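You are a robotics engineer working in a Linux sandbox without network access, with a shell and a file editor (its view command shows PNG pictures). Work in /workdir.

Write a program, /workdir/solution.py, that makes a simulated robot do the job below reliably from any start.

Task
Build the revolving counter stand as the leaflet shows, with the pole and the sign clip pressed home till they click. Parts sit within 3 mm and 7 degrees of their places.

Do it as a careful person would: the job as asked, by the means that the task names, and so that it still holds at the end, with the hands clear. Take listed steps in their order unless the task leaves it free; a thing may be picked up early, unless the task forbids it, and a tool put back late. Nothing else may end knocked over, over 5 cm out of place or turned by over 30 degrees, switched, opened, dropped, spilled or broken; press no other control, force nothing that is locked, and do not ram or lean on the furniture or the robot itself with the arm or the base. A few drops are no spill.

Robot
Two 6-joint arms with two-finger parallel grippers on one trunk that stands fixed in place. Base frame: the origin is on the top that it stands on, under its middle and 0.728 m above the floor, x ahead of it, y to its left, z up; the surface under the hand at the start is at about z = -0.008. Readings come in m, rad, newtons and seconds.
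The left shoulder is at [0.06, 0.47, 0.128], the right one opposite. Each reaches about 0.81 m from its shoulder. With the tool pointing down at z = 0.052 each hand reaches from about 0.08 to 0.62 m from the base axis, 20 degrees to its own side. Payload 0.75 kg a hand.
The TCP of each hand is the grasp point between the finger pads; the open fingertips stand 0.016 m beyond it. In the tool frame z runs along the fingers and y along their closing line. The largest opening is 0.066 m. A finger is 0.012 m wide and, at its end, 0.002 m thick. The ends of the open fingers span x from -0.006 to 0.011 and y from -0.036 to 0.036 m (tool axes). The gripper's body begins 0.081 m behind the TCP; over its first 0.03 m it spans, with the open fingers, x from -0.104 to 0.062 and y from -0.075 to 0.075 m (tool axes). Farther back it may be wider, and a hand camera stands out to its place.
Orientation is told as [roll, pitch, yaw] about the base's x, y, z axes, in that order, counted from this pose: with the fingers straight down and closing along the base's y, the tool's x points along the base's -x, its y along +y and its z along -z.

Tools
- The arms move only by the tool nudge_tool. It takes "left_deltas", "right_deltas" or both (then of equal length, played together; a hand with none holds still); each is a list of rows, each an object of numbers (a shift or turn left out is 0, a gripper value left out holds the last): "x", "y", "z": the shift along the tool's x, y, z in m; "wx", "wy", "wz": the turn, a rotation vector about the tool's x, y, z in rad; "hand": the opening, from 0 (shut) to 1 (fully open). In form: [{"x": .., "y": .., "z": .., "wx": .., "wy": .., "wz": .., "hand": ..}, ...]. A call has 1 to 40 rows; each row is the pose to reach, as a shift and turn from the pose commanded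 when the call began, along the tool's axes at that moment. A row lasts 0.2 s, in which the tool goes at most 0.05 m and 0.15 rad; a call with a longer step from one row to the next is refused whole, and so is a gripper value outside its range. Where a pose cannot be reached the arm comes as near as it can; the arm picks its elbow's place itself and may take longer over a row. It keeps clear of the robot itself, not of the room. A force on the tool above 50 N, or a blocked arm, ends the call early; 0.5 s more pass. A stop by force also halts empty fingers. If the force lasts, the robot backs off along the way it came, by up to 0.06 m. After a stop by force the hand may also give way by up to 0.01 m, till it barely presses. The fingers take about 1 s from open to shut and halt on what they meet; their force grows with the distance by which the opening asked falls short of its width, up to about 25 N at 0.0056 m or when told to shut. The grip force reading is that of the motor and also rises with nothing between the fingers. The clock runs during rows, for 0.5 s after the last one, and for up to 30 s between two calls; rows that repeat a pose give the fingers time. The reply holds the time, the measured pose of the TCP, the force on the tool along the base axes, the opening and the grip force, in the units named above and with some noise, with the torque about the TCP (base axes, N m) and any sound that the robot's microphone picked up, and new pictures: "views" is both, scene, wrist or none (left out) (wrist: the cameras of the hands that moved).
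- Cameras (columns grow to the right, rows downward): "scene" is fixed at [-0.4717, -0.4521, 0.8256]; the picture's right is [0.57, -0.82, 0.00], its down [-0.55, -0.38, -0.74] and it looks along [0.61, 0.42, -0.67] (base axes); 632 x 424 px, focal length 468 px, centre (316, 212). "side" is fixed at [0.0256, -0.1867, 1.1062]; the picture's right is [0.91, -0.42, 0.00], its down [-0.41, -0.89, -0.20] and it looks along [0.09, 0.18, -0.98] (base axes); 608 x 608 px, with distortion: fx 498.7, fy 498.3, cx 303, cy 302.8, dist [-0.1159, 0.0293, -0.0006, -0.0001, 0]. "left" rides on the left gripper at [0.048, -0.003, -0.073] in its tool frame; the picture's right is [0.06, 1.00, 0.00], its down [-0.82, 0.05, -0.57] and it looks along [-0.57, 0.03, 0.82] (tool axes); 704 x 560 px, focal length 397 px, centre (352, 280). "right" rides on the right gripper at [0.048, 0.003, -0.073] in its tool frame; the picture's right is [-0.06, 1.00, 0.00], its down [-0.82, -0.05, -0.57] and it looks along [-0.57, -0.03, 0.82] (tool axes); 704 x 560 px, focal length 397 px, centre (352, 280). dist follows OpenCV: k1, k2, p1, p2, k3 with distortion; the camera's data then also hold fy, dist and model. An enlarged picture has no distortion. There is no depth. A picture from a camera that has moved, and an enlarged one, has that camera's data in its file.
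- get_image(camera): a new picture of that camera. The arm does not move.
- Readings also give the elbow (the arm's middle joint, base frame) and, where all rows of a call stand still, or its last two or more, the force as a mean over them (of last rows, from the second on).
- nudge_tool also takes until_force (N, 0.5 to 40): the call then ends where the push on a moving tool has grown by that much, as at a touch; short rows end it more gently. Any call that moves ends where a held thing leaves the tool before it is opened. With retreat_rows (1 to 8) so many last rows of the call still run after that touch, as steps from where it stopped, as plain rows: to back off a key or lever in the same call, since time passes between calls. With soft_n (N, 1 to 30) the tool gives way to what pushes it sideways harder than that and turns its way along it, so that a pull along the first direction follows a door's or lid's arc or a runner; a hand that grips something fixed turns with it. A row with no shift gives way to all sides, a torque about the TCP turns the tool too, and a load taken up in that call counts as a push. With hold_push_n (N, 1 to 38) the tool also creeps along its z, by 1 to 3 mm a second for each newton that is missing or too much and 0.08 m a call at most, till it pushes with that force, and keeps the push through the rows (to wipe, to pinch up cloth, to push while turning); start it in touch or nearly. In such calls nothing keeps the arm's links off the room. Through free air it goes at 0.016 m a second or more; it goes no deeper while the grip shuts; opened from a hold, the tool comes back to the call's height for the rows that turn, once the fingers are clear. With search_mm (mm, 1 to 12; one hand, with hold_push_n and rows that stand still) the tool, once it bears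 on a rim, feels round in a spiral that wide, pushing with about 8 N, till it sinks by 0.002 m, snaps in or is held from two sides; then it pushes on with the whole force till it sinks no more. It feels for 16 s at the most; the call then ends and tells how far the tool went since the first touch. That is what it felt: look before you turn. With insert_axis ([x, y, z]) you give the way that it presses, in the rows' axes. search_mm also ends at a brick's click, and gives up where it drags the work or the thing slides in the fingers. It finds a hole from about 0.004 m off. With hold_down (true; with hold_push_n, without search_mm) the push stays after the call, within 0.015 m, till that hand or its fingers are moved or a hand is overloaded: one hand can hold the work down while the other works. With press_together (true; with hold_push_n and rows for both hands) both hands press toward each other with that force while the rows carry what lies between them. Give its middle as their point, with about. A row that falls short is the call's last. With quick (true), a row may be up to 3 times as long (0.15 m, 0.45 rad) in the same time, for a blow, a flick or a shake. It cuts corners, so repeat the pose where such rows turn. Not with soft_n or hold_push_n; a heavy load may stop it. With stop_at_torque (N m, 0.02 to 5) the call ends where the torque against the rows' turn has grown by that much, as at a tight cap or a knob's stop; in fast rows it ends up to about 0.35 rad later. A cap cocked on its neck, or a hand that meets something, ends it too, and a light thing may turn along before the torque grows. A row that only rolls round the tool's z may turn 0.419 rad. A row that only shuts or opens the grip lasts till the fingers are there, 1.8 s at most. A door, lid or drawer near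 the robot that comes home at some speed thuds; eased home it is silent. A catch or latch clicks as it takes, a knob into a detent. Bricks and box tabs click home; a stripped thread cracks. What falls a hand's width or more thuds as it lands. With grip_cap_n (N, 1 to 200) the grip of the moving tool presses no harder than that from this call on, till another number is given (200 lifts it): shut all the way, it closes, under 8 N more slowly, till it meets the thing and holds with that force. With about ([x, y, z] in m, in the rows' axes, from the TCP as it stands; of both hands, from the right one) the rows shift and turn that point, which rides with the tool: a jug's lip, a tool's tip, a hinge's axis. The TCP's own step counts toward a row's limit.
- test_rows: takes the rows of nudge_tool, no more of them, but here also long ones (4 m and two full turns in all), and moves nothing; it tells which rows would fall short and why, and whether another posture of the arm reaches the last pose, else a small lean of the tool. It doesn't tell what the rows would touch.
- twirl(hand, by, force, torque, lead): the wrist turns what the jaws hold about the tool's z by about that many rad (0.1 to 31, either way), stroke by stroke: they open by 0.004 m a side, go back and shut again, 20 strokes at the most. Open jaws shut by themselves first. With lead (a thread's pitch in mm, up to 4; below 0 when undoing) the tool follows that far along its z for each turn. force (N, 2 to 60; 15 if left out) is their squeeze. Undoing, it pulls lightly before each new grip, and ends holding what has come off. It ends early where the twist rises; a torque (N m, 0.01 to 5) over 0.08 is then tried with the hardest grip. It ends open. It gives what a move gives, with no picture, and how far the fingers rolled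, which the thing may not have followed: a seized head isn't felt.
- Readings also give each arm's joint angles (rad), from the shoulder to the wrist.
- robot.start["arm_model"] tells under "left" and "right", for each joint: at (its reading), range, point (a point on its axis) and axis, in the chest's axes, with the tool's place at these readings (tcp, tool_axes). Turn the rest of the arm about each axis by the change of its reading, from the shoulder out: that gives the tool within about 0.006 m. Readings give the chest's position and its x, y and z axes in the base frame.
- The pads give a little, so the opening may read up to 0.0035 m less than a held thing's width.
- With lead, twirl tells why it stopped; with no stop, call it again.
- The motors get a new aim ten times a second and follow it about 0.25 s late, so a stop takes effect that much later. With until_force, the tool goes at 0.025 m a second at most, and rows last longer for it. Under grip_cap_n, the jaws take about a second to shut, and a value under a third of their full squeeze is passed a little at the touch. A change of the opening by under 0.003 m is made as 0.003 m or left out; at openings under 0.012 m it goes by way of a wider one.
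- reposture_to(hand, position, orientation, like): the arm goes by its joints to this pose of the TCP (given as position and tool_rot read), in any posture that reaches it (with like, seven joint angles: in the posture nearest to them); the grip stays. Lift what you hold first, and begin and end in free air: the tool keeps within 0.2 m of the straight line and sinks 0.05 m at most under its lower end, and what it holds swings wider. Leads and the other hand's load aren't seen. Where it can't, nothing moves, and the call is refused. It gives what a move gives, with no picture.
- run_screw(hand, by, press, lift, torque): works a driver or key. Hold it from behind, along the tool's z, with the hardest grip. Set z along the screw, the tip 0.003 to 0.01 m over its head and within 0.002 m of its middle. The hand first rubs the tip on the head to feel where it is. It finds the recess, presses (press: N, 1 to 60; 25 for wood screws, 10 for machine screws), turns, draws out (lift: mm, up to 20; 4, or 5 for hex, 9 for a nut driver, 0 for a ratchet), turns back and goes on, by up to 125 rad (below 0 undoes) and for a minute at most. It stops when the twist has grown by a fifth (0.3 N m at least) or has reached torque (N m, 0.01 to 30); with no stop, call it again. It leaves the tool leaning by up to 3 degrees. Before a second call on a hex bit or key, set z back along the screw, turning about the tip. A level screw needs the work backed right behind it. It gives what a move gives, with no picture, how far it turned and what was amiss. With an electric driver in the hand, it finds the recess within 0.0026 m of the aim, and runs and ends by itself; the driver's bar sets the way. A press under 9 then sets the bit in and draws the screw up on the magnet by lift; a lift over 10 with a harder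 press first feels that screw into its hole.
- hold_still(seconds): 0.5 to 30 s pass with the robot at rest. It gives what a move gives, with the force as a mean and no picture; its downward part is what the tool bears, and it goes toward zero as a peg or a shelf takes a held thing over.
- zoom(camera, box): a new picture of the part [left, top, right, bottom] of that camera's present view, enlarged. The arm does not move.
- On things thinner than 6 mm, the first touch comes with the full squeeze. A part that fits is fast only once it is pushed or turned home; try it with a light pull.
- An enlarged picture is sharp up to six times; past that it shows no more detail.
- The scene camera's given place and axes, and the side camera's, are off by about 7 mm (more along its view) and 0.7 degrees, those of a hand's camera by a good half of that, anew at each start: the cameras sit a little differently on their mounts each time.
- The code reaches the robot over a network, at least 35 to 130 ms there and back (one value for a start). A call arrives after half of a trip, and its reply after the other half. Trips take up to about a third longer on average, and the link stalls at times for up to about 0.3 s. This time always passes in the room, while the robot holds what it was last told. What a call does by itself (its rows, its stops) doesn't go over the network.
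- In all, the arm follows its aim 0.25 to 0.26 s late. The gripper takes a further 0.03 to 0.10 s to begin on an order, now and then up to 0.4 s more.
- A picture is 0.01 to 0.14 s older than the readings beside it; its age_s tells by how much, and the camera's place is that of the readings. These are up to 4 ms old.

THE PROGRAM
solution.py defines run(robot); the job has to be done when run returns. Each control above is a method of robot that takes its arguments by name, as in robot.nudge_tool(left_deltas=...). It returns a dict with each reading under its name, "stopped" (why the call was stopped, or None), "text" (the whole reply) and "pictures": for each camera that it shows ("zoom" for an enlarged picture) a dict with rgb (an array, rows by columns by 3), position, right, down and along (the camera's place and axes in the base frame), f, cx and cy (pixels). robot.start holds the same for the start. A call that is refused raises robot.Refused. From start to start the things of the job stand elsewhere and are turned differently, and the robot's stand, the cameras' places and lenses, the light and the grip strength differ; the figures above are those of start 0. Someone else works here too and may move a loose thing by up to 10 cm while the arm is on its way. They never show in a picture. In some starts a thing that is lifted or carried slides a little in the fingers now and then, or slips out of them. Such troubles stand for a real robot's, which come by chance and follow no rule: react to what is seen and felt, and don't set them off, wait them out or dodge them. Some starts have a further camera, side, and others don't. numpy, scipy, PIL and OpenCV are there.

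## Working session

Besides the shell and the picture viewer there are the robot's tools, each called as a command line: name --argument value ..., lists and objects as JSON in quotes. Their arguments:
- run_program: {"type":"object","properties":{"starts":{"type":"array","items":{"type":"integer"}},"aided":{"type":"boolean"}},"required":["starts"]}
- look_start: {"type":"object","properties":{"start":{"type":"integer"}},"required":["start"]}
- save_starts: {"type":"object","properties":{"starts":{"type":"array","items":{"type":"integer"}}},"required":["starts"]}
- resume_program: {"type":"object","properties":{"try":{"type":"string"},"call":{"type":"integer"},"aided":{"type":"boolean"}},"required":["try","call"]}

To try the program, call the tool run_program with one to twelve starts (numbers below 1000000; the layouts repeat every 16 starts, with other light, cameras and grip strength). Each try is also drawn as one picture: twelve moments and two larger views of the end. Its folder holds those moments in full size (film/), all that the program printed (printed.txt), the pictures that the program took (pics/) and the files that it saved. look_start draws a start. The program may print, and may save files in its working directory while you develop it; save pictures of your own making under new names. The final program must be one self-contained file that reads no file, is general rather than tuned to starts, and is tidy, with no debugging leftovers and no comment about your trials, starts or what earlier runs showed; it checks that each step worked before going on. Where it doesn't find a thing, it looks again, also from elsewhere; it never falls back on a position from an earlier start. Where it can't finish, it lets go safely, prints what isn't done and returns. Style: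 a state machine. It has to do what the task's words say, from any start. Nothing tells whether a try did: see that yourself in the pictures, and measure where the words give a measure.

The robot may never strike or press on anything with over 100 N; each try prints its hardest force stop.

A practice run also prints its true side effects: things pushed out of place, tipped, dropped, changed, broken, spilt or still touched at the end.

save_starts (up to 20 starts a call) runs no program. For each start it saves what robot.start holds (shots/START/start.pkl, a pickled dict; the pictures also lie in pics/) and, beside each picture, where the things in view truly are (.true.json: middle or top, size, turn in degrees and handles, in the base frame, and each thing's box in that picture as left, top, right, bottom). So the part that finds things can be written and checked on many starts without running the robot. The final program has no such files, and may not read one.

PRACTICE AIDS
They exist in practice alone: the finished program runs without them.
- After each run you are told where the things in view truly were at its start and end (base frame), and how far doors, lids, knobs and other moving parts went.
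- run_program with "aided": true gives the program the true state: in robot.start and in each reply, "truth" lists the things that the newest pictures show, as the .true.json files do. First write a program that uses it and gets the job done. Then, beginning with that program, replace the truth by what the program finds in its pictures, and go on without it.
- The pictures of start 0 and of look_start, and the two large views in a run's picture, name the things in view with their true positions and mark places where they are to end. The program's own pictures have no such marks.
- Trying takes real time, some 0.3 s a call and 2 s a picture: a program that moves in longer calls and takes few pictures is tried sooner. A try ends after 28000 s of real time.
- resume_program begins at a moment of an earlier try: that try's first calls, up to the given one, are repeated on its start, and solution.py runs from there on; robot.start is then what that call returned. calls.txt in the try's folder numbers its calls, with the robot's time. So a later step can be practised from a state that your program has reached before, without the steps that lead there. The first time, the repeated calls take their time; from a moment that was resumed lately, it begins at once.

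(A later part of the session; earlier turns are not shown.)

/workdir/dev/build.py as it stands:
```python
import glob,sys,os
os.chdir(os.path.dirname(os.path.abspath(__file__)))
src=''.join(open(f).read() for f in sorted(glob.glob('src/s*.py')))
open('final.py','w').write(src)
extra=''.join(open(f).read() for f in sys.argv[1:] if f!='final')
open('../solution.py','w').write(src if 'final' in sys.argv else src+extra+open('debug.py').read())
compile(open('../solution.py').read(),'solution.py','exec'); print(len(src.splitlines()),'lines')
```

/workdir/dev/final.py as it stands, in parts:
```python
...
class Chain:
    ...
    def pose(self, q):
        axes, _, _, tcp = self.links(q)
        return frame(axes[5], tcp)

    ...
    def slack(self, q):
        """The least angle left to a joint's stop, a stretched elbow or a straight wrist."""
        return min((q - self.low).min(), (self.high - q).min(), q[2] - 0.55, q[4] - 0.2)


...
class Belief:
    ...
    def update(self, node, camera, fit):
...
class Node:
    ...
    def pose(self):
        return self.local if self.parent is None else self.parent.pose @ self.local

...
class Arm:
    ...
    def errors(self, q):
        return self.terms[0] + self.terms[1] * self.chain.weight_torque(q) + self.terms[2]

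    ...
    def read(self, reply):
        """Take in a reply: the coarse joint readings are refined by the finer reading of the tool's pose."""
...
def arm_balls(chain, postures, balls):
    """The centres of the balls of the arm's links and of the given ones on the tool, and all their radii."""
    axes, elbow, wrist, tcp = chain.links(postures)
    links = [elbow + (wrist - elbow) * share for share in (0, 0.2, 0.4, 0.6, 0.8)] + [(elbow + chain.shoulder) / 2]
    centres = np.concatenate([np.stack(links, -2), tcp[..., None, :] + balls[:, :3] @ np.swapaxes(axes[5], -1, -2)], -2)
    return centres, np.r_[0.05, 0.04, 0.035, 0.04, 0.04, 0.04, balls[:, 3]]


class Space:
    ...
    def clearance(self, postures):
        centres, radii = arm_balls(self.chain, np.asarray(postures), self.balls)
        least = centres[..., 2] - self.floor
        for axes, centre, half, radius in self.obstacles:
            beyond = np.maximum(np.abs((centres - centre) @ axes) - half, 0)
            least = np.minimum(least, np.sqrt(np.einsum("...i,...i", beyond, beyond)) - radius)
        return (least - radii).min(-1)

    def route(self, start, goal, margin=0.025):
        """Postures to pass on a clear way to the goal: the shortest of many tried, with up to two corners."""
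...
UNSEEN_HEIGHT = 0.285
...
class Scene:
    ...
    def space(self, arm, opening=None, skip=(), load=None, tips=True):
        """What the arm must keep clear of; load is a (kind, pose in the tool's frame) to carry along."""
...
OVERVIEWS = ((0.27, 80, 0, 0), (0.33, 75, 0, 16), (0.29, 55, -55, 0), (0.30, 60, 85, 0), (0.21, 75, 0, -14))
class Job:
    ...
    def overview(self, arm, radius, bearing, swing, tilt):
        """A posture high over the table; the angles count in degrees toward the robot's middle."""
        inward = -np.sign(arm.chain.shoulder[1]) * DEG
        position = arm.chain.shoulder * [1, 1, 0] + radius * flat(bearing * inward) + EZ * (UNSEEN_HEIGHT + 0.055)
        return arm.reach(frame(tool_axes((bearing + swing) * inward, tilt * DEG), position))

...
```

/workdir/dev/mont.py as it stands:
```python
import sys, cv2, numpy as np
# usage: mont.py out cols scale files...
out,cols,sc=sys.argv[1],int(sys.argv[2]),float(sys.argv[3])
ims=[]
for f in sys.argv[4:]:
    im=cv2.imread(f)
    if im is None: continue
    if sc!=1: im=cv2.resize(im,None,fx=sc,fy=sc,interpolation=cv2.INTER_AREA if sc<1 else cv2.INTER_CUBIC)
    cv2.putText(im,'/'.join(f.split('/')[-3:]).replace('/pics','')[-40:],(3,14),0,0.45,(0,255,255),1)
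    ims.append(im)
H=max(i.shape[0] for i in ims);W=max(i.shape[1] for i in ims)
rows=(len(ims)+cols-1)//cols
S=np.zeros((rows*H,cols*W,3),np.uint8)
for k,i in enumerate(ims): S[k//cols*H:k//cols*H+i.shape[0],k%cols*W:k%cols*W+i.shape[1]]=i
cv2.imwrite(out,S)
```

View /workdir/start0/pics/000_scene.png

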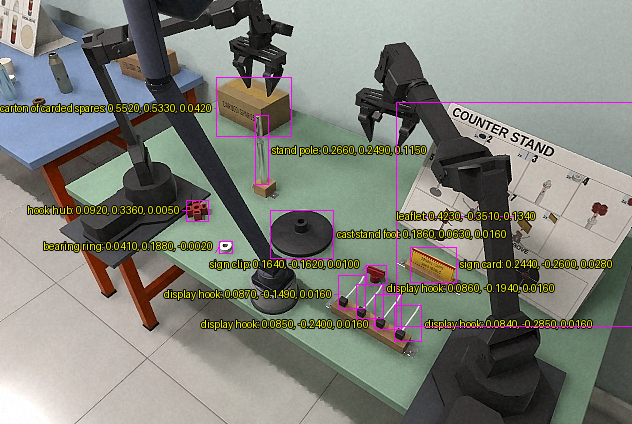

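View /workdir/start0/pics/000_side.png

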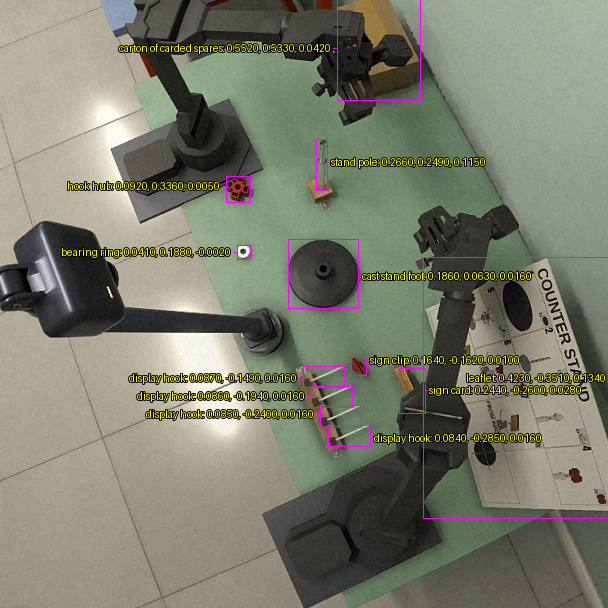

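```bash
cd /workdir; ls shots/0 shots/0/pics; cat shots/0/pics/000_side.true.json | head -c 3500; ls runs
```

```text
shots/0:
pics
start.pkl

shots/0/pics:
000_left.json
000_left.png
000_left.true.json
000_right.json
000_right.png
000_right.true.json
000_scene.json
000_scene.png
000_scene.true.json
000_side.json
000_side.png
000_side.true.json
{"time_s": 0.0, "things": [{"name": "cast stand foot", "centre": [0.186, 0.063, 0.016], "size": [0.16, 0.16, 0.047], "yaw": -113.0, "tilt": 0, "foot_top_z": [-0.008, 0.039], "box": [288, 239, 358, 308]}, {"name": "bearing ring", "centre": [0.041, 0.188, -0.002], "size": [0.03, 0.03, 0.011], "yaw": -108.0, "tilt": 0, "foot_top_z": [-0.008, 0.004], "box": [237, 245, 250, 259]}, {"name": "hook hub", "centre": [0.092, 0.336, 0.005], "size": [0.053, 0.053, 0.024], "yaw": -42.0, "tilt": 0, "foot_top_z": [-0.008, 0.017], "box": [226, 176, 250, 202]}, {"name": "display hook", "centre": [0.087, -0.149, 0.016], "size": [0.092, 0.017, 0.036], "yaw": -1.0, "tilt": 3, "foot_top_z": [-0.004, 0.037], "box": [303, 366, 344, 387]}, {"name": "display hook", "centre": [0.086, -0.194, 0.016], "size": [0.092, 0.017, 0.036], "yaw": -1.0, "tilt": 3, "foot_top_z": [-0.004, 0.037], "box": [311, 386, 352, 407]}, {"name": "display hook", "centre": [0.085, -0.24, 0.016], "size": [0.092, 0.017, 0.036], "yaw": -1.0, "tilt": 3, "foot_top_z": [-0.004, 0.037], "box": [320, 405, 361, 427]}, {"name": "display hook", "centre": [0.084, -0.285, 0.016], "size": [0.092, 0.017, 0.036], "yaw": -1.0, "tilt": 3, "foot_top_z": [-0.004, 0.037], "box": [328, 425, 370, 446]}, {"name": "sign card", "centre": [0.244, -0.26, 0.028], "size": [0.104, 0.002, 0.062], "yaw": -91.0, "tilt": 3, "foot_top_z": [-0.003, 0.059], "box": [399, 368, 425, 413]}, {"name": "stand pole", "centre":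 [0.266, 0.249, 0.115], "size": [0.019, 0.019, 0.235], "yaw": -91.0, "tilt": 0, "foot_top_z": [-0.003, 0.232], "box": [316, 139, 327, 190]}, {"name": "sign clip", "centre": [0.164, -0.162, 0.01], "size": [0.042, 0.024, 0.035], "yaw": -83.0, "tilt": 0, "foot_top_z": [-0.008, 0.027], "box": [351, 357, 366, 375]}, {"name": "leaflet", "centre": [0.423, -0.351, 0.134], "size": [0.449, 0.206, 0.284], "yaw": -101.0, "tilt": 0, "foot_top_z": [-0.008, 0.276], "box": [423, 257, 623, 518]}, {"name": "carton of carded spares", "centre": [0.552, 0.533, 0.042], "size": [0.213, 0.132, 0.1], "yaw": -95.0, "tilt": 0, "foot_top_z": [-0.008, 0.092], "box": [337, -7, 420, 100]}]}002_start1
003_start9
004_start0
005_start0
006_start0
007_start0
008_start0
009_start0
010_start0
```

```bash
cd /workdir/dev; python3 - <<'E'
import re
s=open('src/s60_plan.py').read()
s=s.replace("""    links = [elbow + (wrist - elbow) * share for share in (0, 0.2, 0.4, 0.6, 0.8)] + [(elbow + chain.shoulder) / 2]
""","""    links = [elbow + (wrist - elbow) * share for share in (0, 0.2, 0.4, 0.6, 0.8)]
""").replace("np.r_[0.05, 0.04, 0.035, 0.04, 0.04, 0.04, balls[:, 3]]","np.r_[0.05, 0.04, 0.035, 0.04, 0.04, balls[:, 3]]")
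open('src/s60_plan.py','w').write(s)
E
python3 build.py
cat > t1.py <<'E'
import pickle,sys,time
import numpy as np
g={}; exec(open('/workdir/dev/final.py').read(),g); globals().update(g)
class R: pass
for n in (0,2,7):
    r=R(); r.start=pickle.load(open(f'/workdir/shots/{n}/start.pkl','rb'))
    job=Job(r); sc=job.scene
    def put(arm,q): arm.motors=q-arm.errors(q)
    for arm in sc.arms:
        raised=arm.posture
        while arm.chain.pose(raised)[2,3]<UNSEEN_HEIGHT+0.055: raised[1]-=0.02
        put(arm,raised); print(arm.side,arm.pose[:3,3].round(3))
    def go(arm,q):
        sp=sc.space(arm); t=time.time()
        try: rt=sp.route(arm.posture,q); n=len(rt)
        except Setback as e: n=str(e)
        print(arm.side,arm.chain.pose(q)[:3,3].round(3),q.round(2),'clear',sp.clearance([q]).round(3),'slack %.2f'%arm.chain.slack(q),n,'%.2f'%(time.time()-t)); put(arm,q)
    a=sc.arms[1]; go(a,job.overview(a,0.2,50,0,0))
    for a in sc.arms:
        for o in OVERVIEWS: go(a,job.overview(a,*o))
        go(a,job.overview(a,0.2,50,0,0))
E
python3 t1.py
```

```text
1308 lines
left [0.284 0.3   0.345]
right [ 0.328 -0.095  0.343]
right [ 0.189 -0.317  0.34 ] [ 0.87 -0.45  1.62  0.    1.97 -0.  ] clear [0.038] slack 0.23 1 0.00
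left [0.107 0.204 0.34 ] [-1.4  -0.23  1.44  0.    1.93 -0.  ] clear [0.038] slack 0.27 1 0.00
left [0.145 0.151 0.34 ] [-1.31 -0.22  1.46  0.    1.63  0.  ] clear [0.038] slack 0.57 1 0.00
left [0.226 0.232 0.34 ] [-0.96 -0.17  1.38  0.    1.93 -0.96] clear [0.038] slack 0.27 1 0.00
left [0.21 0.21 0.34] [-1.05 -0.13  1.34  0.    1.93  1.48] clear [0.038] slack 0.27 1 0.00
left [0.114 0.267 0.34 ] [-1.31 -0.28  1.5  -0.    2.16 -0.  ] clear [0.039] slack 0.04 1 0.00
left [0.189 0.317 0.34 ] [-0.87 -0.45  1.62  0.    1.97 -0.  ] clear [0.038] slack 0.23 1 0.00
right [ 0.107 -0.204  0.34 ] [ 1.4  -0.23  1.44  0.    1.93  0.  ] clear [0.038] slack 0.27 1 0.00
right [ 0.145 -0.151  0.34 ] [ 1.31 -0.22  1.46 -0.    1.62 -0.  ] clear [0.038] slack 0.57 1 0.00
right [ 0.226 -0.232  0.34 ] [ 0.96 -0.17  1.38  0.    1.93  0.96] clear [0.038] slack 0.27 1 0.00
right [ 0.21 -0.21  0.34] [ 1.05 -0.13  1.34  0.    1.93 -1.48] clear [0.038] slack 0.27 1 0.00
right [ 0.114 -0.267  0.34 ] [ 1.31 -0.27  1.5   0.    2.16  0.  ] clear [0.039] slack 0.04 1 0.00
right [ 0.189 -0.317  0.34 ] [ 0.87 -0.45  1.62  0.    1.97 -0.  ] clear [0.038] slack 0.23 1 0.00
left [0.315 0.26  0.342]
right [ 0.332 -0.079  0.347]
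right [ 0.189 -0.317  0.34 ] [ 0.87 -0.45  1.62  0.    1.97  0.  ] clear [0.038] slack 0.23 1 0.00
left [0.107 0.204 0.34 ] [-1.4  -0.23  1.44  0.    1.93 -0.  ] clear [0.038] slack 0.27 1 0.00
left [0.145 0.151 0.34 ] [-1.31 -0.22  1.46  0.    1.63  0.  ] clear [0.038] slack 0.57 1 0.00
left [0.226 0.232 0.34 ] [-0.96 -0.17  1.38  0.    1.93 -0.96] clear [0.038] slack 0.27 1 0.00
left [0.21 0.21 0.34] [-1.05 -0.13  1.34  0.    1.93  1.48] clear [0.038] slack 0.27 1 0.00
left [0.114 0.267 0.34 ] [-1.31 -0.28  1.5  -0.    2.16  0.  ] clear [0.039] slack 0.04 1 0.00
left [0.189 0.317 0.34 ] [-0.87 -0.45  1.62  0.    1.97 -0.  ] clear [0.038] slack 0.23 1 0.00
right [ 0.107 -0.204  0.34 ] [ 1.4  -0.23  1.44  0.    1.93 -0.  ] clear [0.038] slack 0.27 1 0.00
right [ 0.145 -0.151  0.34 ] [ 1.31 -0.22  1.46 -0.    1.63 -0.  ] clear [0.038] slack 0.57 1 0.00
right [ 0.226 -0.232  0.34 ] [ 0.96 -0.17  1.37  0.    1.93  0.96] clear [0.038] slack 0.27 1 0.00
right [ 0.21 -0.21  0.34] [ 1.05 -0.13  1.34  0.    1.93 -1.48] clear [0.038] slack 0.27 1 0.00
right [ 0.114 -0.267  0.34 ] [ 1.31 -0.28  1.5   0.    2.16 -0.  ] clear [0.039] slack 0.04 1 0.00
right [ 0.189 -0.317  0.34 ] [ 0.87 -0.45  1.62  0.    1.97  0.  ] clear [0.038] slack 0.23 1 0.00
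left [0.276 0.219 0.342]
right [ 0.33  -0.086  0.345]
right [ 0.189 -0.317  0.34 ] [ 0.87 -0.45  1.62  0.    1.97  0.  ] clear [0.038] slack 0.23 1 0.00
left [0.107 0.204 0.34 ] [-1.4  -0.23  1.44  0.    1.93  0.  ] clear [0.038] slack 0.27 1 0.00
left [0.145 0.151 0.34 ] [-1.31 -0.22  1.46  0.    1.63 -0.  ] clear [0.038] slack 0.57 1 0.00
left [0.226 0.232 0.34 ] [-0.96 -0.17  1.37  0.    1.93 -0.96] clear [0.038] slack 0.27 1 0.00
left [0.21 0.21 0.34] [-1.05 -0.13  1.34  0.    1.93  1.48] clear [0.038] slack 0.27 1 0.00
left [0.114 0.267 0.34 ] [-1.31 -0.27  1.5   0.    2.16  0.  ] clear [0.039] slack 0.04 1 0.00
left [0.189 0.317 0.34 ] [-0.87 -0.45  1.62  0.    1.97 -0.  ] clear [0.038] slack 0.23 1 0.00
right [ 0.107 -0.204  0.34 ] [ 1.4  -0.23  1.44  0.    1.93  0.  ] clear [0.038] slack 0.27 1 0.00
right [ 0.145 -0.151  0.34 ] [ 1.31 -0.22  1.46 -0.    1.63 -0.  ] clear [0.038] slack 0.57 1 0.00
right [ 0.226 -0.232  0.34 ] [ 0.96 -0.17  1.37  0.    1.93  0.96] clear [0.038] slack 0.27 1 0.00
right [ 0.21 -0.21  0.34] [ 1.05 -0.13  1.34  0.    1.93 -1.48] clear [0.038] slack 0.27 1 0.00
right [ 0.114 -0.267  0.34 ] [ 1.31 -0.27  1.5   0.    2.16  0.  ] clear [0.039] slack 0.04 1 0.00
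right [ 0.189 -0.317  0.34 ] [ 0.87 -0.45  1.62  0.    1.97  0.  ] clear [0.038] slack 0.23 1 0.00
```

run_program --starts '[0,2]' --aided true

```text
start 0: the program ran to its end; ended at 57 s after 27 calls; force stops 0; side effects: none; picture: runs/011_start0/film.png
truly, at the start (base frame, m): cast stand foot middle [0.186, 0.063, 0.016], turned -113.0 degrees; bearing ring middle [0.041, 0.188, -0.002], turned -108.0 degrees; hook hub middle [0.092, 0.336, 0.005], turned -42.0 degrees; display hook middle [0.087, -0.149, 0.016], turned -1.0 degrees; display hook middle [0.086, -0.194, 0.016], turned -1.0 degrees; display hook middle [0.085, -0.24, 0.016], turned -1.0 degrees; display hook middle [0.084, -0.285, 0.016], turned -1.0 degrees; sign card middle [0.244, -0.26, 0.028], turned -91.0 degrees; stand pole middle [0.266, 0.249, 0.115], turned -91.0 degrees; sign clip middle [0.164, -0.162, 0.01], turned -83.0 degrees; leaflet middle [0.423, -0.351, 0.134], turned -101.0 degrees; carton of carded spares middle [0.552, 0.533, 0.042], turned -95.0 degrees
truly, at the end (base frame, m): cast stand foot middle [0.186, 0.063, 0.016], turned -113.0 degrees; bearing ring middle [0.041, 0.188, -0.002], turned -108.0 degrees; hook hub middle [0.092, 0.336, 0.005], turned -42.0 degrees; display hook middle [0.087, -0.149, 0.016], turned -1.0 degrees; display hook middle [0.086, -0.194, 0.016], turned -1.0 degrees; display hook middle [0.085, -0.24, 0.016], turned -1.0 degrees; display hook middle [0.084, -0.285, 0.016], turned -1.0 degrees; sign card middle [0.244, -0.26, 0.028], turned -91.0 degrees; stand pole middle [0.266, 0.249, 0.115], turned -91.0 degrees; sign clip middle [0.164, -0.162, 0.01], turned -83.0 degrees; leaflet middle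 [0.423, -0.351, 0.134], turned -101.0 degrees

start 2: the program ran to its end; ended at 57 s after 27 calls; force stops 0; side effects: none; picture: runs/011_start2/film.png
truly, at the start (base frame, m): cast stand foot middle [0.179, 0.067, 0.018], turned -81.0 degrees; bearing ring middle [0.135, 0.202, -0.001], turned -100.0 degrees; hook hub middle [0.074, 0.293, 0.006], turned -48.0 degrees; display hook middle [0.096, -0.158, 0.019], turned 0.0 degrees; display hook middle [0.096, -0.208, 0.019], turned 0.0 degrees; display hook middle [0.096, -0.257, 0.019], turned 0.0 degrees; display hook middle [0.097, -0.307, 0.019], turned 0.0 degrees; sign card middle [0.251, -0.272, 0.032], turned -90.0 degrees; stand pole middle [0.262, 0.238, 0.127], turned -90.0 degrees; sign clip middle [0.239, -0.094, 0.012], turned -110.0 degrees; leaflet middle [0.41, -0.336, 0.136], turned -84.0 degrees; carton of carded spares middle [0.541, 0.529, 0.04], turned -94.0 degrees
truly, at the end (base frame, m): cast stand foot middle [0.179, 0.067, 0.018], turned -81.0 degrees; bearing ring middle [0.135, 0.202, -0.001], turned -100.0 degrees; hook hub middle [0.074, 0.293, 0.006], turned -48.0 degrees; display hook middle [0.096, -0.158, 0.019], turned 0.0 degrees; display hook middle [0.096, -0.208, 0.019], turned 0.0 degrees; display hook middle [0.096, -0.257, 0.019], turned 0.0 degrees; display hook middle [0.097, -0.307, 0.019], turned 0.0 degrees; sign card middle [0.251, -0.272, 0.032], turned -90.0 degrees; stand pole middle [0.262, 0.238, 0.127], turned -90.0 degrees; sign clip middle [0.239, -0.094, 0.012], turned -110.0 degrees; leaflet middle [0.41, -0.336, 0.136], turned -84.0 degrees
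```

```bash
cd /workdir/runs/011_start0; cut -c1-190 log.txt; python3 ../../dev/mont.py ../../dev/m.png 4 0.7 v003.jpg v004.jpg v005.jpg v006.jpg v007.jpg v008.jpg v009.jpg v010.jpg v011.jpg v012.jpg
```

```text
[  0]    v001 l fingers      share 0.99 n 148 surprise 1.9 moved [0. 0. 0.] [0. 0. 0.] at [314.3 277.4 284.6] s 1.0000
[  0]    v002 r fingers      share 1.00 n 148 surprise 1.4 moved [0. 0. 0.] [0. 0. 0.] at [348.5 -66.1 236.9] s 1.0000
[  7]    v003 l pole's block share 0.92 n 135 surprise 0.7 moved [ 1.  -1.  -3.7] [-1.  -0.7 -1.4] at [243.4 254.7  -5.3] s 0.9921
[  7]    v003 l foot         share 0.89 n 186 surprise 7.3 moved [  8.  -11.4   3.3] [0.9 1.1 0.1] at [182.8  59.3  -3. ] s 0.9556
[  7]    v003 l sign card    share 0.79 n 148 surprise 1.1 moved [-15.3  -0.3   0.5] [-1.7  2.3  5.4] at [ 257.5 -255.7    0.1] s 0.9550
[  7]    v003 l sign clip    share 0.75 n 214 surprise 1.1 moved [-8.4 -1.4  0.1] [-0.3  0.1  1.2] at [ 172.1 -172.4   -4.8] s 0.9513
[  9]    v004 l foot         share 0.92 n 147 surprise 3.3 moved [-1.3 -6.5  4.7] [ 0.6 -0.3 -2.2] at [183.   62.2  -4.5] s 0.9549
[  9]    v004 l sign card    share 0.70 n 212 surprise 3.8 moved [-5.4  1.8 -6.4] [-2.  -3.8  1.2] at [ 246.2 -265.1    0.2] s 0.9358
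[  9]    v004 l sign clip    share 0.73 n 214 surprise 1.4 moved [-0.3 -0.2  2.6] [0.  0.  0.6] at [ 161.  -169.4   -4.7] s 0.9387
[ 11]    v005 l foot         share 0.89 n  97 surprise 3.1 moved [-6.1 -6.1  3. ] [ 0.7 -0.3 -0.5] at [180.   60.7  -5.4] s 0.9463
[ 11]    v005 l pole's block share 0.87 n 120 surprise 3.4 moved [0.1 0.5 0.2] [-0.3  0.2  0. ] at [256.9 243.9  -3.5] s 0.9555
[ 13]    v006 l foot         share 0.88 n 180 surprise 2.2 moved [-0.9  2.3  1.6] [-0.2 -0.3 -0.1] at [177.6  59.   -5.1] s 0.9570
[ 13]    v006 l pole's block share 1.00 n  31 surprise 1.3 moved [-0.2  0.9  0.5] [-0.  -0.1  0.1] at [259.5 249.   -5.1] s 0.9576
[ 13]    v006 l hub          share 0.85 n 264 surprise 2.0 moved [ 0.7  6.  -0.1] [-0.2 -0.2 -1.1] at [ 85.2 338.3  -5.9] s 0.9524
[ 15]    v007 l foot         share 0.87 n 186 surprise 1.4 moved [0.3 0.2 1.3] [0.  0.  0.1] at [183.   63.5  -5.7] s 0.9515
[ 15]    v007 l sign card    share 0.76 n 101 surprise 2.1 moved [-5.5  0.7  0.3] [ 0.2 -0.9 -0.1] at [ 248.7 -271.6   -4.7] s 0.9546
[ 15]    v007 l hub          share 0.83 n 142 surprise 1.0 moved [ 0.1  0.5 -1.1] [-0.   0.1  0.3] at [ 86.7 336.8  -5.8] s 0.9525
[ 15]    v007 l pole's block share 0.91 n 152 surprise 2.9 moved [0.2 0.9 1.9] [-0.1  0.1  0. ] at [259.7 248.3  -7.1] s 0.9616
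[ 15]    v007 l sign clip    share 0.80 n 179 surprise 1.9 moved [-4.2  0.7  2.8] [-0.6 -2.1  6.5] at [ 156.7 -176.8  -12.7] s 0.9609
[ 18]    v008 r foot         share 0.83 n 189 surprise 2.1 moved [ -1.6 -29.2  18. ] [1.  0.5 2.5] at [180.2  59.  -10.8] s 0.9605
[ 18]    v008 r sign card    share 0.95 n 110 surprise 1.0 moved [-3.  -1.2  0.1] [ 0.2 -0.4 -0.5] at [ 245.3 -275.2   -9.2] s 0.9606
[ 18]    v008 r hub          share 0.76 n 289 surprise 1.7 moved [-0.5 -0.5 -1.6] [-0.4 -0.2  0.3] at [ 86.3 335.3 -12.1] s 0.9603
[ 18]    v008 r pole's block share 0.77 n 171 surprise 3.8 moved [ 6.8 -0.6 -4.6] [-0.2  0.3  0.3] at [260.8 249.2  -8.7] s 0.9551
[ 18]    v008 r sign clip    share 0.79 n 202 surprise 2.3 moved [-5.3  1.3 -2.6] [ 0.4 -1.9  0.1] at [ 159.4 -168.   -11.8] s 0.9555
[ 20]    v009 r foot         share 0.84 n 189 surprise 2.2 moved [-1.2  8.3 -0. ] [-0.5 -0.1  0.7] at [186.2  63.2  -9.4] s 0.9536
[ 20]    v009 r hub          share 0.77 n 246 surprise 0.8 moved [-0.4  0.3  0.6] [-0.1 -0.   0.2] at [ 88.2 336.3 -10. ] s 0.9544
[ 20]    v009 r pole's block share 0.77 n 171 surprise 3.0 moved [ 2.8 -0.8 -4.3] [-0.   0.1  0.1] at [263.1 251.9  -8.2] s 0.9500
[ 22]    v010 r foot         share 0.69 n  38 surprise 1.0 moved [-0.8 -0.4  2.4] [0.2 0.1 0.1] at [186.   63.6  -8.6] s 0.9525
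[ 22]    v010 r sign card    share 0.89 n 168 surprise 1.3 moved [5.2 0.6 1.1] [-0.2  2.3 -0.7] at [ 249.1 -263.2   -6.5] s 0.9521
[ 24]    v011 r foot         share 0.94 n  79 surprise 0.8 moved [-1.   1.1 -0.8] [-0.1 -0.1 -0. ] at [186.   64.5  -7.9] s 0.9505
[ 24]    v011 r sign card    share 0.95 n  52 surprise 0.7 moved [ 0.3 -0.5  0. ] [-0.1  0.2  0. ] at [ 249.4 -262.    -6. ] s 0.9507
[ 24]    v011 r sign clip    share 0.83 n 204 surprise 2.2 moved [-0.3  1.6 -2.3] [-0.9 -0.   0.2] at [ 166.4 -162.3   -9. ] s 0.9479
[ 26]    v012 r foot         share 0.83 n 190 surprise 1.1 moved [-0.4  0.8 -0. ] [-0.  -0.1 -0.1] at [185.2  66.   -6.9] s 0.9464
[ 26]    v012 r sign card    share 0.91 n 171 surprise 1.8 moved [ 3.1 -2.5 -7.6] [ 2.5 -0.8  0.6] at [ 251.7 -260.8    2.5] s 0.9467
[ 26]    v012 r hub          share 0.79 n 181 surprise 1.0 moved [0.2 0.2 0.6] [-0.  0.  0.] at [ 87.7 337.3  -7. ] s 0.9459
[ 26]    v012 r pole's block share 0.80 n 152 surprise 1.9 moved [ 0.3 -0.8  0.1] [-0.  0. -0.] at [262.5 252.4  -7. ] s 0.9472
[ 26]    v012 r sign clip    share 0.76 n 206 surprise 1.7 moved [-0.6 -0.5 -0.4] [ 0.3 -0.4  0.2] at [ 166.8 -161.6   -8.8] s 0.9466
[ 27] scale 0.9466 +- 0.0040 table -7.0
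[ 27] left offsets [ 0.5 -0.2  0.8  0.7  0.1  2.6] flex [ 0.  -0.5 -0.3  0.  -1.9  0. ] learned [-0.  -0.8 -0.3  0.  -0.9  0.3] [-0.4 -2.9  1.9  0.   0.4 -2.3]
[ 27] right offsets [ 0.4  0.7 -2.1  0.5  0.3 -2.8] flex [ 0.   0.8 -0.3 -0.2 -5.4  0. ] learned [ 0.9 -2.   1.3  0.  -1.4  2.2] [-0.1 -1.   1.5  0.  -1.3  1.3]
[ 27] pole's block [262.6 252.4  -6.9] yaw 89.8 tilt [-0.  -0.1]
[ 27] foot         [185.5  66.   -6.8] yaw -0.0 tilt [0.  0.2]
[ 27] sign card    [ 251.7 -260.5    2.4] yaw 89.5 tilt [-5.9  0.7]
[ 27] sign clip    [ 166.8 -161.6   -8.8] yaw 97.6 tilt [-0.1  0.6]
[ 27] hub          [ 87.8 337.1  -7.1] yaw 49.0 tilt [ 0.1 -0.1]
[ 27] real 43 s, cpu 12 s
```

View /workdir/dev/m.png

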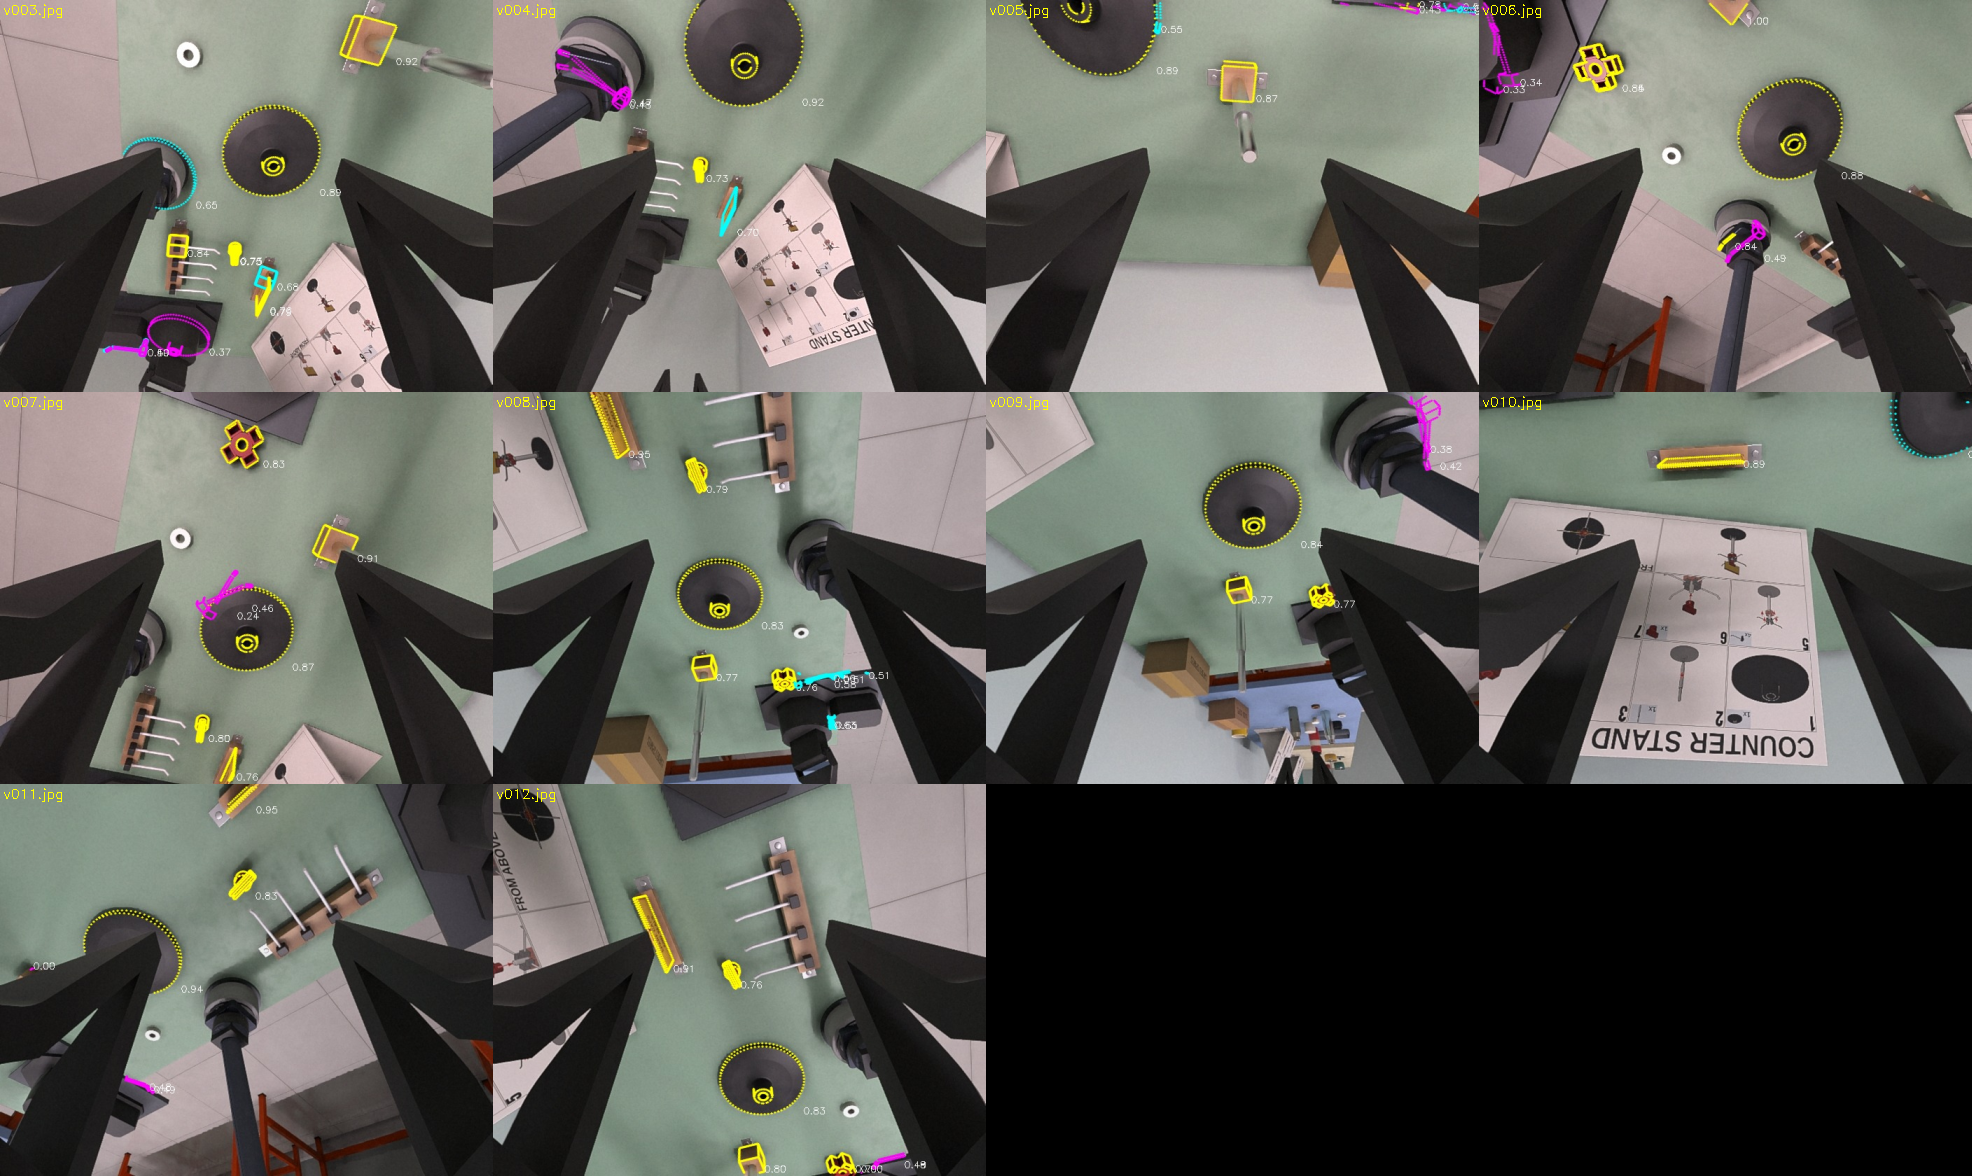

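run_program --starts '[17,19,21,23,25,28,31]' --aided true

```text
start 17: the program ran to its end; ended at 58 s after 27 calls; force stops 0; side effects: none; picture: runs/012_start17/film.png
truly, at the start (base frame, m): cast stand foot middle [0.156, 0.086, 0.016], turned -98.0 degrees; bearing ring middle [-0.004, 0.162, -0.003], turned -74.0 degrees; hook hub middle [0.026, 0.296, 0.004], turned -36.0 degrees; display hook middle [0.088, -0.159, 0.016], turned 7.0 degrees; display hook middle [0.093, -0.205, 0.016], turned 7.0 degrees; display hook middle [0.099, -0.252, 0.016], turned 7.0 degrees; display hook middle [0.105, -0.299, 0.016], turned 7.0 degrees; sign card middle [0.257, -0.25, 0.029], turned -83.0 degrees; stand pole middle [0.208, 0.258, 0.119], turned -83.0 degrees; sign clip middle [0.117, -0.089, 0.01], turned -99.0 degrees; leaflet middle [0.452, -0.208, 0.125], turned -92.0 degrees
truly, at the end (base frame, m): cast stand foot middle [0.156, 0.086, 0.016], turned -98.0 degrees; bearing ring middle [-0.004, 0.162, -0.003], turned -74.0 degrees; hook hub middle [0.026, 0.296, 0.004], turned -36.0 degrees; display hook middle [0.088, -0.159, 0.016], turned 7.0 degrees; display hook middle [0.093, -0.205, 0.016], turned 7.0 degrees; display hook middle [0.099, -0.252, 0.016], turned 7.0 degrees; display hook middle [0.105, -0.299, 0.016], turned 7.0 degrees; sign card middle [0.257, -0.25, 0.029], turned -83.0 degrees; stand pole middle [0.208, 0.258, 0.119], turned -83.0 degrees; sign clip middle [0.117, -0.089, 0.01], turned -99.0 degrees; leaflet middle [0.452, -0.208, 0.125], turned -92.0 degrees

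start 19: the program ran to its end; ended at 57 s after 27 calls; force stops 0; side effects: none; picture: runs/012_start19/film.png
truly, at the start (base frame, m): cast stand foot middle [0.132, 0.137, 0.015], turned -94.0 degrees; bearing ring middle [0.036, 0.291, -0.004], turned -119.0 degrees; hook hub middle [0.161, 0.297, 0.003], turned -42.0 degrees; display hook middle [0.076, -0.095, 0.016], turned -1.0 degrees; display hook middle [0.076, -0.143, 0.016], turned -1.0 degrees; display hook middle [0.075, -0.191, 0.016], turned -1.0 degrees; display hook middle [0.075, -0.239, 0.016], turned -1.0 degrees; sign card middle [0.232, -0.209, 0.028], turned -91.0 degrees; stand pole middle [0.248, 0.301, 0.121], turned -91.0 degrees; sign clip middle [0.169, -0.058, 0.009], turned -108.0 degrees; carton of carded spares middle [0.53, 0.589, 0.056], turned -95.0 degrees; leaflet middle [0.426, -0.243, 0.123], turned -108.0 degrees
truly, at the end (base frame, m): cast stand foot middle [0.132, 0.137, 0.015], turned -94.0 degrees; bearing ring middle [0.036, 0.291, -0.004], turned -119.0 degrees; hook hub middle [0.161, 0.297, 0.003], turned -42.0 degrees; display hook middle [0.076, -0.095, 0.016], turned -1.0 degrees; display hook middle [0.076, -0.143, 0.016], turned -1.0 degrees; display hook middle [0.075, -0.191, 0.016], turned -1.0 degrees; display hook middle [0.075, -0.239, 0.016], turned -1.0 degrees; sign card middle [0.232, -0.209, 0.028], turned -91.0 degrees; stand pole middle [0.248, 0.301, 0.121], turned -91.0 degrees; sign clip middle [0.169, -0.058, 0.009], turned -108.0 degrees; leaflet middle [0.426, -0.243, 0.123], turned -108.0 degrees

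start 21: the program ran to its end; ended at 61 s after 27 calls; force stops 0; side effects: none; picture: runs/012_start21/film.png
truly, at the start (base frame, m): cast stand foot middle [0.193, 0.031, 0.02], turned -128.0 degrees; bearing ring middle [0.123, 0.24, 0.002], turned -73.0 degrees; hook hub middle [0.1, 0.316, 0.009], turned -51.0 degrees; display hook middle [0.077, -0.158, 0.02], turned -5.0 degrees; display hook middle [0.073, -0.202, 0.02], turned -5.0 degrees; display hook middle [0.069, -0.247, 0.02], turned -5.0 degrees; display hook middle [0.065, -0.292, 0.02], turned -5.0 degrees; sign card middle [0.226, -0.279, 0.032], turned -95.0 degrees; stand pole middle [0.283, 0.228, 0.118], turned -95.0 degrees; sign clip middle [0.184, -0.127, 0.014], turned -79.0 degrees; leaflet middle [0.43, -0.136, 0.135], turned -98.0 degrees; carton of carded spares middle [0.587, 0.493, 0.103], turned 152.0 degrees
truly, at the end (base frame, m): cast stand foot middle [0.193, 0.031, 0.02], turned -128.0 degrees; bearing ring middle [0.123, 0.24, 0.002], turned -73.0 degrees; hook hub middle [0.1, 0.316, 0.009], turned -51.0 degrees; display hook middle [0.077, -0.158, 0.02], turned -5.0 degrees; display hook middle [0.073, -0.202, 0.02], turned -5.0 degrees; display hook middle [0.069, -0.247, 0.02], turned -5.0 degrees; display hook middle [0.065, -0.292, 0.02], turned -5.0 degrees; sign card middle [0.226, -0.279, 0.032], turned -95.0 degrees; stand pole middle [0.283, 0.228, 0.118], turned -95.0 degrees; sign clip middle [0.184, -0.127, 0.014], turned -79.0 degrees; leaflet middle [0.43, -0.136, 0.135], turned -98.0 degrees

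start 23: the program ran to its end; ended at 60 s after 27 calls; force stops 0; side effects: none; picture: runs/012_start23/film.png
truly, at the start (base frame, m): cast stand foot middle [0.185, 0.078, 0.016], turned -101.0 degrees; bearing ring middle [-0.024, 0.156, -0.003], turned -61.0 degrees; hook hub middle [0.116, 0.281, 0.004], turned -68.0 degrees; display hook middle [0.061, -0.156, 0.016], turned -4.0 degrees; display hook middle [0.058, -0.202, 0.016], turned -4.0 degrees; display hook middle [0.055, -0.247, 0.016], turned -4.0 degrees; display hook middle [0.052, -0.293, 0.016], turned -4.0 degrees; sign card middle [0.212, -0.275, 0.028], turned -94.0 degrees; stand pole middle [0.257, 0.233, 0.116], turned -94.0 degrees; sign clip middle [0.334, -0.038, 0.009], turned -104.0 degrees; leaflet middle [0.409, -0.305, 0.118], turned -76.0 degrees
truly, at the end (base frame, m): cast stand foot middle [0.185, 0.078, 0.016], turned -101.0 degrees; bearing ring middle [-0.024, 0.156, -0.003], turned -61.0 degrees; hook hub middle [0.116, 0.281, 0.004], turned -68.0 degrees; display hook middle [0.061, -0.156, 0.016], turned -4.0 degrees; display hook middle [0.058, -0.202, 0.016], turned -4.0 degrees; display hook middle [0.055, -0.247, 0.016], turned -4.0 degrees; display hook middle [0.052, -0.293, 0.016], turned -4.0 degrees; sign card middle [0.212, -0.275, 0.028], turned -94.0 degrees; stand pole middle [0.257, 0.233, 0.116], turned -94.0 degrees; sign clip middle [0.334, -0.038, 0.009], turned -104.0 degrees; leaflet middle [0.409, -0.305, 0.118], turned -76.0 degrees

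start 25: the program ran to its end; ended at 55 s after 27 calls; force stops 0; side effects: none; picture: runs/012_start25/film.png
truly, at the start (base frame, m): cast stand foot middle [0.199, 0.068, 0.026], turned -80.0 degrees; bearing ring middle [0.052, 0.27, 0.005], turned -63.0 degrees; hook hub middle [0.213, 0.401, 0.013], turned -69.0 degrees; display hook middle [0.11, -0.123, 0.026], turned 3.0 degrees; display hook middle [0.113, -0.174, 0.026], turned 3.0 degrees; display hook middle [0.116, -0.225, 0.026], turned 3.0 degrees; display hook middle [0.119, -0.277, 0.026], turned 3.0 degrees; sign card middle [0.27, -0.231, 0.04], turned -87.0 degrees; stand pole middle [0.252, 0.279, 0.138], turned -87.0 degrees; sign clip middle [0.263, -0.095, 0.019], turned -83.0 degrees; carton of carded spares middle [0.515, 0.585, 0.046], turned -91.0 degrees
truly, at the end (base frame, m): cast stand foot middle [0.199, 0.068, 0.026], turned -80.0 degrees; bearing ring middle [0.052, 0.27, 0.005], turned -63.0 degrees; hook hub middle [0.213, 0.401, 0.013], turned -69.0 degrees; display hook middle [0.11, -0.123, 0.026], turned 3.0 degrees; display hook middle [0.113, -0.174, 0.026], turned 3.0 degrees; display hook middle [0.116, -0.225, 0.026], turned 3.0 degrees; display hook middle [0.119, -0.277, 0.026], turned 3.0 degrees; sign card middle [0.27, -0.231, 0.04], turned -87.0 degrees; stand pole middle [0.252, 0.279, 0.138], turned -87.0 degrees; sign clip middle [0.263, -0.095, 0.019], turned -83.0 degrees

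start 28: the program ran to its end; ended at 60 s after 27 calls; force stops 0; side effects: none; picture: runs/012_start28/film.png
truly, at the start (base frame, m): cast stand foot middle [0.19, 0.072, 0.023], turned -85.0 degrees; bearing ring middle [-0.014, 0.174, 0.004], turned -95.0 degrees; hook hub middle [0.152, 0.247, 0.011], turned -105.0 degrees; display hook middle [0.06, -0.14, 0.023], turned -6.0 degrees; display hook middle [0.056, -0.187, 0.023], turned -6.0 degrees; display hook middle [0.051, -0.234, 0.023], turned -6.0 degrees; display hook middle [0.046, -0.28, 0.023], turned -6.0 degrees; sign card middle [0.209, -0.266, 0.035], turned -96.0 degrees; stand pole middle [0.268, 0.241, 0.126], turned -96.0 degrees; sign clip middle [0.186, -0.143, 0.016], turned -86.0 degrees; leaflet middle [0.462, -0.238, 0.121], turned -105.0 degrees; carton of carded spares middle [0.575, 0.502, 0.103], turned 170.0 degrees
truly, at the end (base frame, m): cast stand foot middle [0.19, 0.072, 0.023], turned -85.0 degrees; bearing ring middle [-0.014, 0.174, 0.004], turned -95.0 degrees; hook hub middle [0.152, 0.247, 0.011], turned -105.0 degrees; display hook middle [0.06, -0.14, 0.023], turned -6.0 degrees; display hook middle [0.056, -0.187, 0.023], turned -6.0 degrees; display hook middle [0.051, -0.234, 0.023], turned -6.0 degrees; display hook middle [0.046, -0.28, 0.023], turned -6.0 degrees; sign card middle [0.209, -0.266, 0.035], turned -96.0 degrees; stand pole middle [0.268, 0.241, 0.126], turned -96.0 degrees; sign clip middle [0.186, -0.143, 0.016], turned -86.0 degrees; leaflet middle [0.462, -0.238, 0.121], turned -105.0 degrees

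start 31: the program ran to its end; ended at 61 s after 27 calls; force stops 0; side effects: none; picture: runs/012_start31/film.png
truly, at the start (base frame, m): cast stand foot middle [0.17, 0.07, 0.021], turned -76.0 degrees; bearing ring middle [0.003, 0.133, 0.001], turned -78.0 degrees; hook hub middle [0.107, 0.218, 0.009], turned -83.0 degrees; display hook middle [0.08, -0.157, 0.022], turned 4.0 degrees; display hook middle [0.084, -0.206, 0.022], turned 4.0 degrees; display hook middle [0.087, -0.256, 0.022], turned 4.0 degrees; display hook middle [0.091, -0.306, 0.022], turned 4.0 degrees; sign card middle [0.243, -0.26, 0.035], turned -86.0 degrees; stand pole middle [0.217, 0.249, 0.131], turned -86.0 degrees; sign clip middle [0.205, -0.094, 0.014], turned -119.0 degrees; leaflet middle [0.396, -0.258, 0.121], turned -89.0 degrees
truly, at the end (base frame, m): cast stand foot middle [0.17, 0.07, 0.021], turned -76.0 degrees; bearing ring middle [0.003, 0.133, 0.001], turned -78.0 degrees; hook hub middle [0.107, 0.218, 0.009], turned -83.0 degrees; display hook middle [0.08, -0.157, 0.022], turned 4.0 degrees; display hook middle [0.084, -0.206, 0.022], turned 4.0 degrees; display hook middle [0.087, -0.256, 0.022], turned 4.0 degrees; display hook middle [0.091, -0.306, 0.022], turned 4.0 degrees; sign card middle [0.243, -0.26, 0.035], turned -86.0 degrees; stand pole middle [0.217, 0.249, 0.131], turned -86.0 degrees; sign clip middle [0.205, -0.094, 0.014], turned -119.0 degrees; leaflet middle [0.396, -0.258, 0.121], turned -89.0 degrees
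```

```bash
cd /workdir/runs; python3 ../dev/mont.py ../dev/m.png 5 0.55 011_start2/v007.jpg 011_start2/v012.jpg 012_start17/v007.jpg 012_start17/v012.jpg 012_start19/v006.jpg 012_start19/v010.jpg 012_start21/v007.jpg 012_start21/v010.jpg 012_start23/v006.jpg 012_start23/v012.jpg 012_start25/v007.jpg 012_start25/v010.jpg 012_start28/v007.jpg 012_start31/v010.jpg 012_start31/v012.jpg; for d in 011_start2 012*; do echo $d; tail -n 9 $d/log.txt | grep -v offsets | cut -c7-70 | tr '\n' ';' | sed 's/  */ /g'; echo; done
```

```text
011_start2
pole's block [264.6 230.1 5.7] yaw 90.9 tilt [-0.1 -3.5];foot [182. 69.3 -4.8] yaw 0.0 tilt [0.2 0.1];sign clip [246.2 -88.7 -17.5] yaw 69.7 tilt [-1.5 -2.3];sign card [ 259.3 -274. -2.5] yaw 90.1 tilt [-5.8 -1.4];hub [ 78.3 297.4 -2.2] yaw 41.3 tilt [0.1 0.2];bearing ring [-33.8 702.6 -2.2] yaw 0.0 tilt [-0. 0.1];real 43 s, cpu 12 s;
012_start17
scale 0.9777 +- 0.0044 table -5.9;pole's block [202.7 242.8 7. ] yaw 97.8 tilt [-0.6 -3. ];foot [154.8 87.6 -6.8] yaw 0.0 tilt [0.1 0. ];sign clip [116.4 -84.7 -14.7] yaw 81.9 tilt [ 0.9 -2.2];sign card [ 262.8 -250.1 0.9] yaw 97.4 tilt [-5.9 -1.1];hub [ 23.5 295.7 -5.9] yaw 54.7 tilt [0. 0.2];real 58 s, cpu 13 s;
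012_start19
scale 0.9911 +- 0.0050 table -14.7;foot [130.8 131.1 -8.9] yaw -0.0 tilt [0.1 1.1];sign clip [169.9 -62.9 -7.4] yaw 72.8 tilt [-0.2 0.5];pole's block [ 36.9 -129.8 -13.6] yaw 2.3 tilt [ 0. -0.];sign card [ 236.3 -214.5 7.5] yaw 90.4 tilt [-5.5 0.4];hub [158.5 292.2 -14.6] yaw 48.1 tilt [-0. 0.1];real 54 s, cpu 14 s;
012_start21
pole's block [280.5 218.5 3.8] yaw 86.0 tilt [-0.3 -2.5];foot [191.1 34.1 -4.7] yaw -0.0 tilt [-0. 0.1];hub [101. 318.2 -5. ] yaw 38.9 tilt [ 0.1 -0.1];sign clip [ 181.4 -124.8 -4.9] yaw 100.2 tilt [-0. -0.];sign card [ 73.7 277.9 -0.3] yaw -1.6 tilt [ 1.5 -0.3];hook [-11.7 469.5 18.6] yaw 95.1 tilt [-0.5 8.3];real 61 s, cpu 17 s;
012_start23
scale 0.9565 +- 0.0037 table -8.6;pole's block [252.5 239.1 -8.4] yaw 87.1 tilt [-0. -0.1];foot [183.5 83.4 -8.2] yaw 0.0 tilt [0.1 0.1];sign clip [337.5 -27.6 -15.5] yaw 76.9 tilt [-0.7 -0.9];sign card [ 218.1 -271.6 -2.8] yaw 86.9 tilt [-4.2 0.2];hub [111.7 285.9 -8.7] yaw 23.0 tilt [0. 0.1];real 57 s, cpu 14 s;
012_start25
scale 1.0678 +- 0.0040 table -5.1;foot [203.8 71.1 -0.4] yaw -0.0 tilt [-0.1 0.5];sign clip [269.2 -93.1 -1. ] yaw 97.8 tilt [-0.4 -0.3];pole's block [ 76.1 -150.8 1.5] yaw 94.7 tilt [2.8 5.5];sign card [ 279.9 -230.2 13.3] yaw 93.7 tilt [-5.5 -0.6];hub [216. 407.3 -5.1] yaw 21.4 tilt [ 0. -0.];real 54 s, cpu 12 s;
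012_start28
scale 0.9811 +- 0.0040 table -1.0;pole's block [263.2 241.5 -1. ] yaw 85.1 tilt [-0. -0.1];foot [188.8 73.1 -2. ] yaw -0.0 tilt [0. 0.1];hub [149.3 247.4 -4.2] yaw 75.5 tilt [0. 0.1];sign clip [ 187.2 -143.1 -5.2] yaw 95.0 tilt [-0.4 0.7];sign card [ 211.3 -265.2 2. ] yaw 85.2 tilt [ 1.4 -1.5];real 60 s, cpu 15 s;
012_start31
scale 1.0453 +- 0.0044 table -4.4;pole's block [212.2 230.6 5.7] yaw 4.9 tilt [-0.3 -1.8];foot [169.1 68.8 -7.7] yaw -0.0 tilt [0.1 0.1];hub [105.5 216.8 -10. ] yaw 7.2 tilt [-0. 0.1];sign clip [205.7 -96.3 -9. ] yaw 60.9 tilt [0.3 0.2];sign card [ 248.7 -263.2 -0.5] yaw 94.7 tilt [-5.1 -0.8];real 60 s, cpu 16 s;
```

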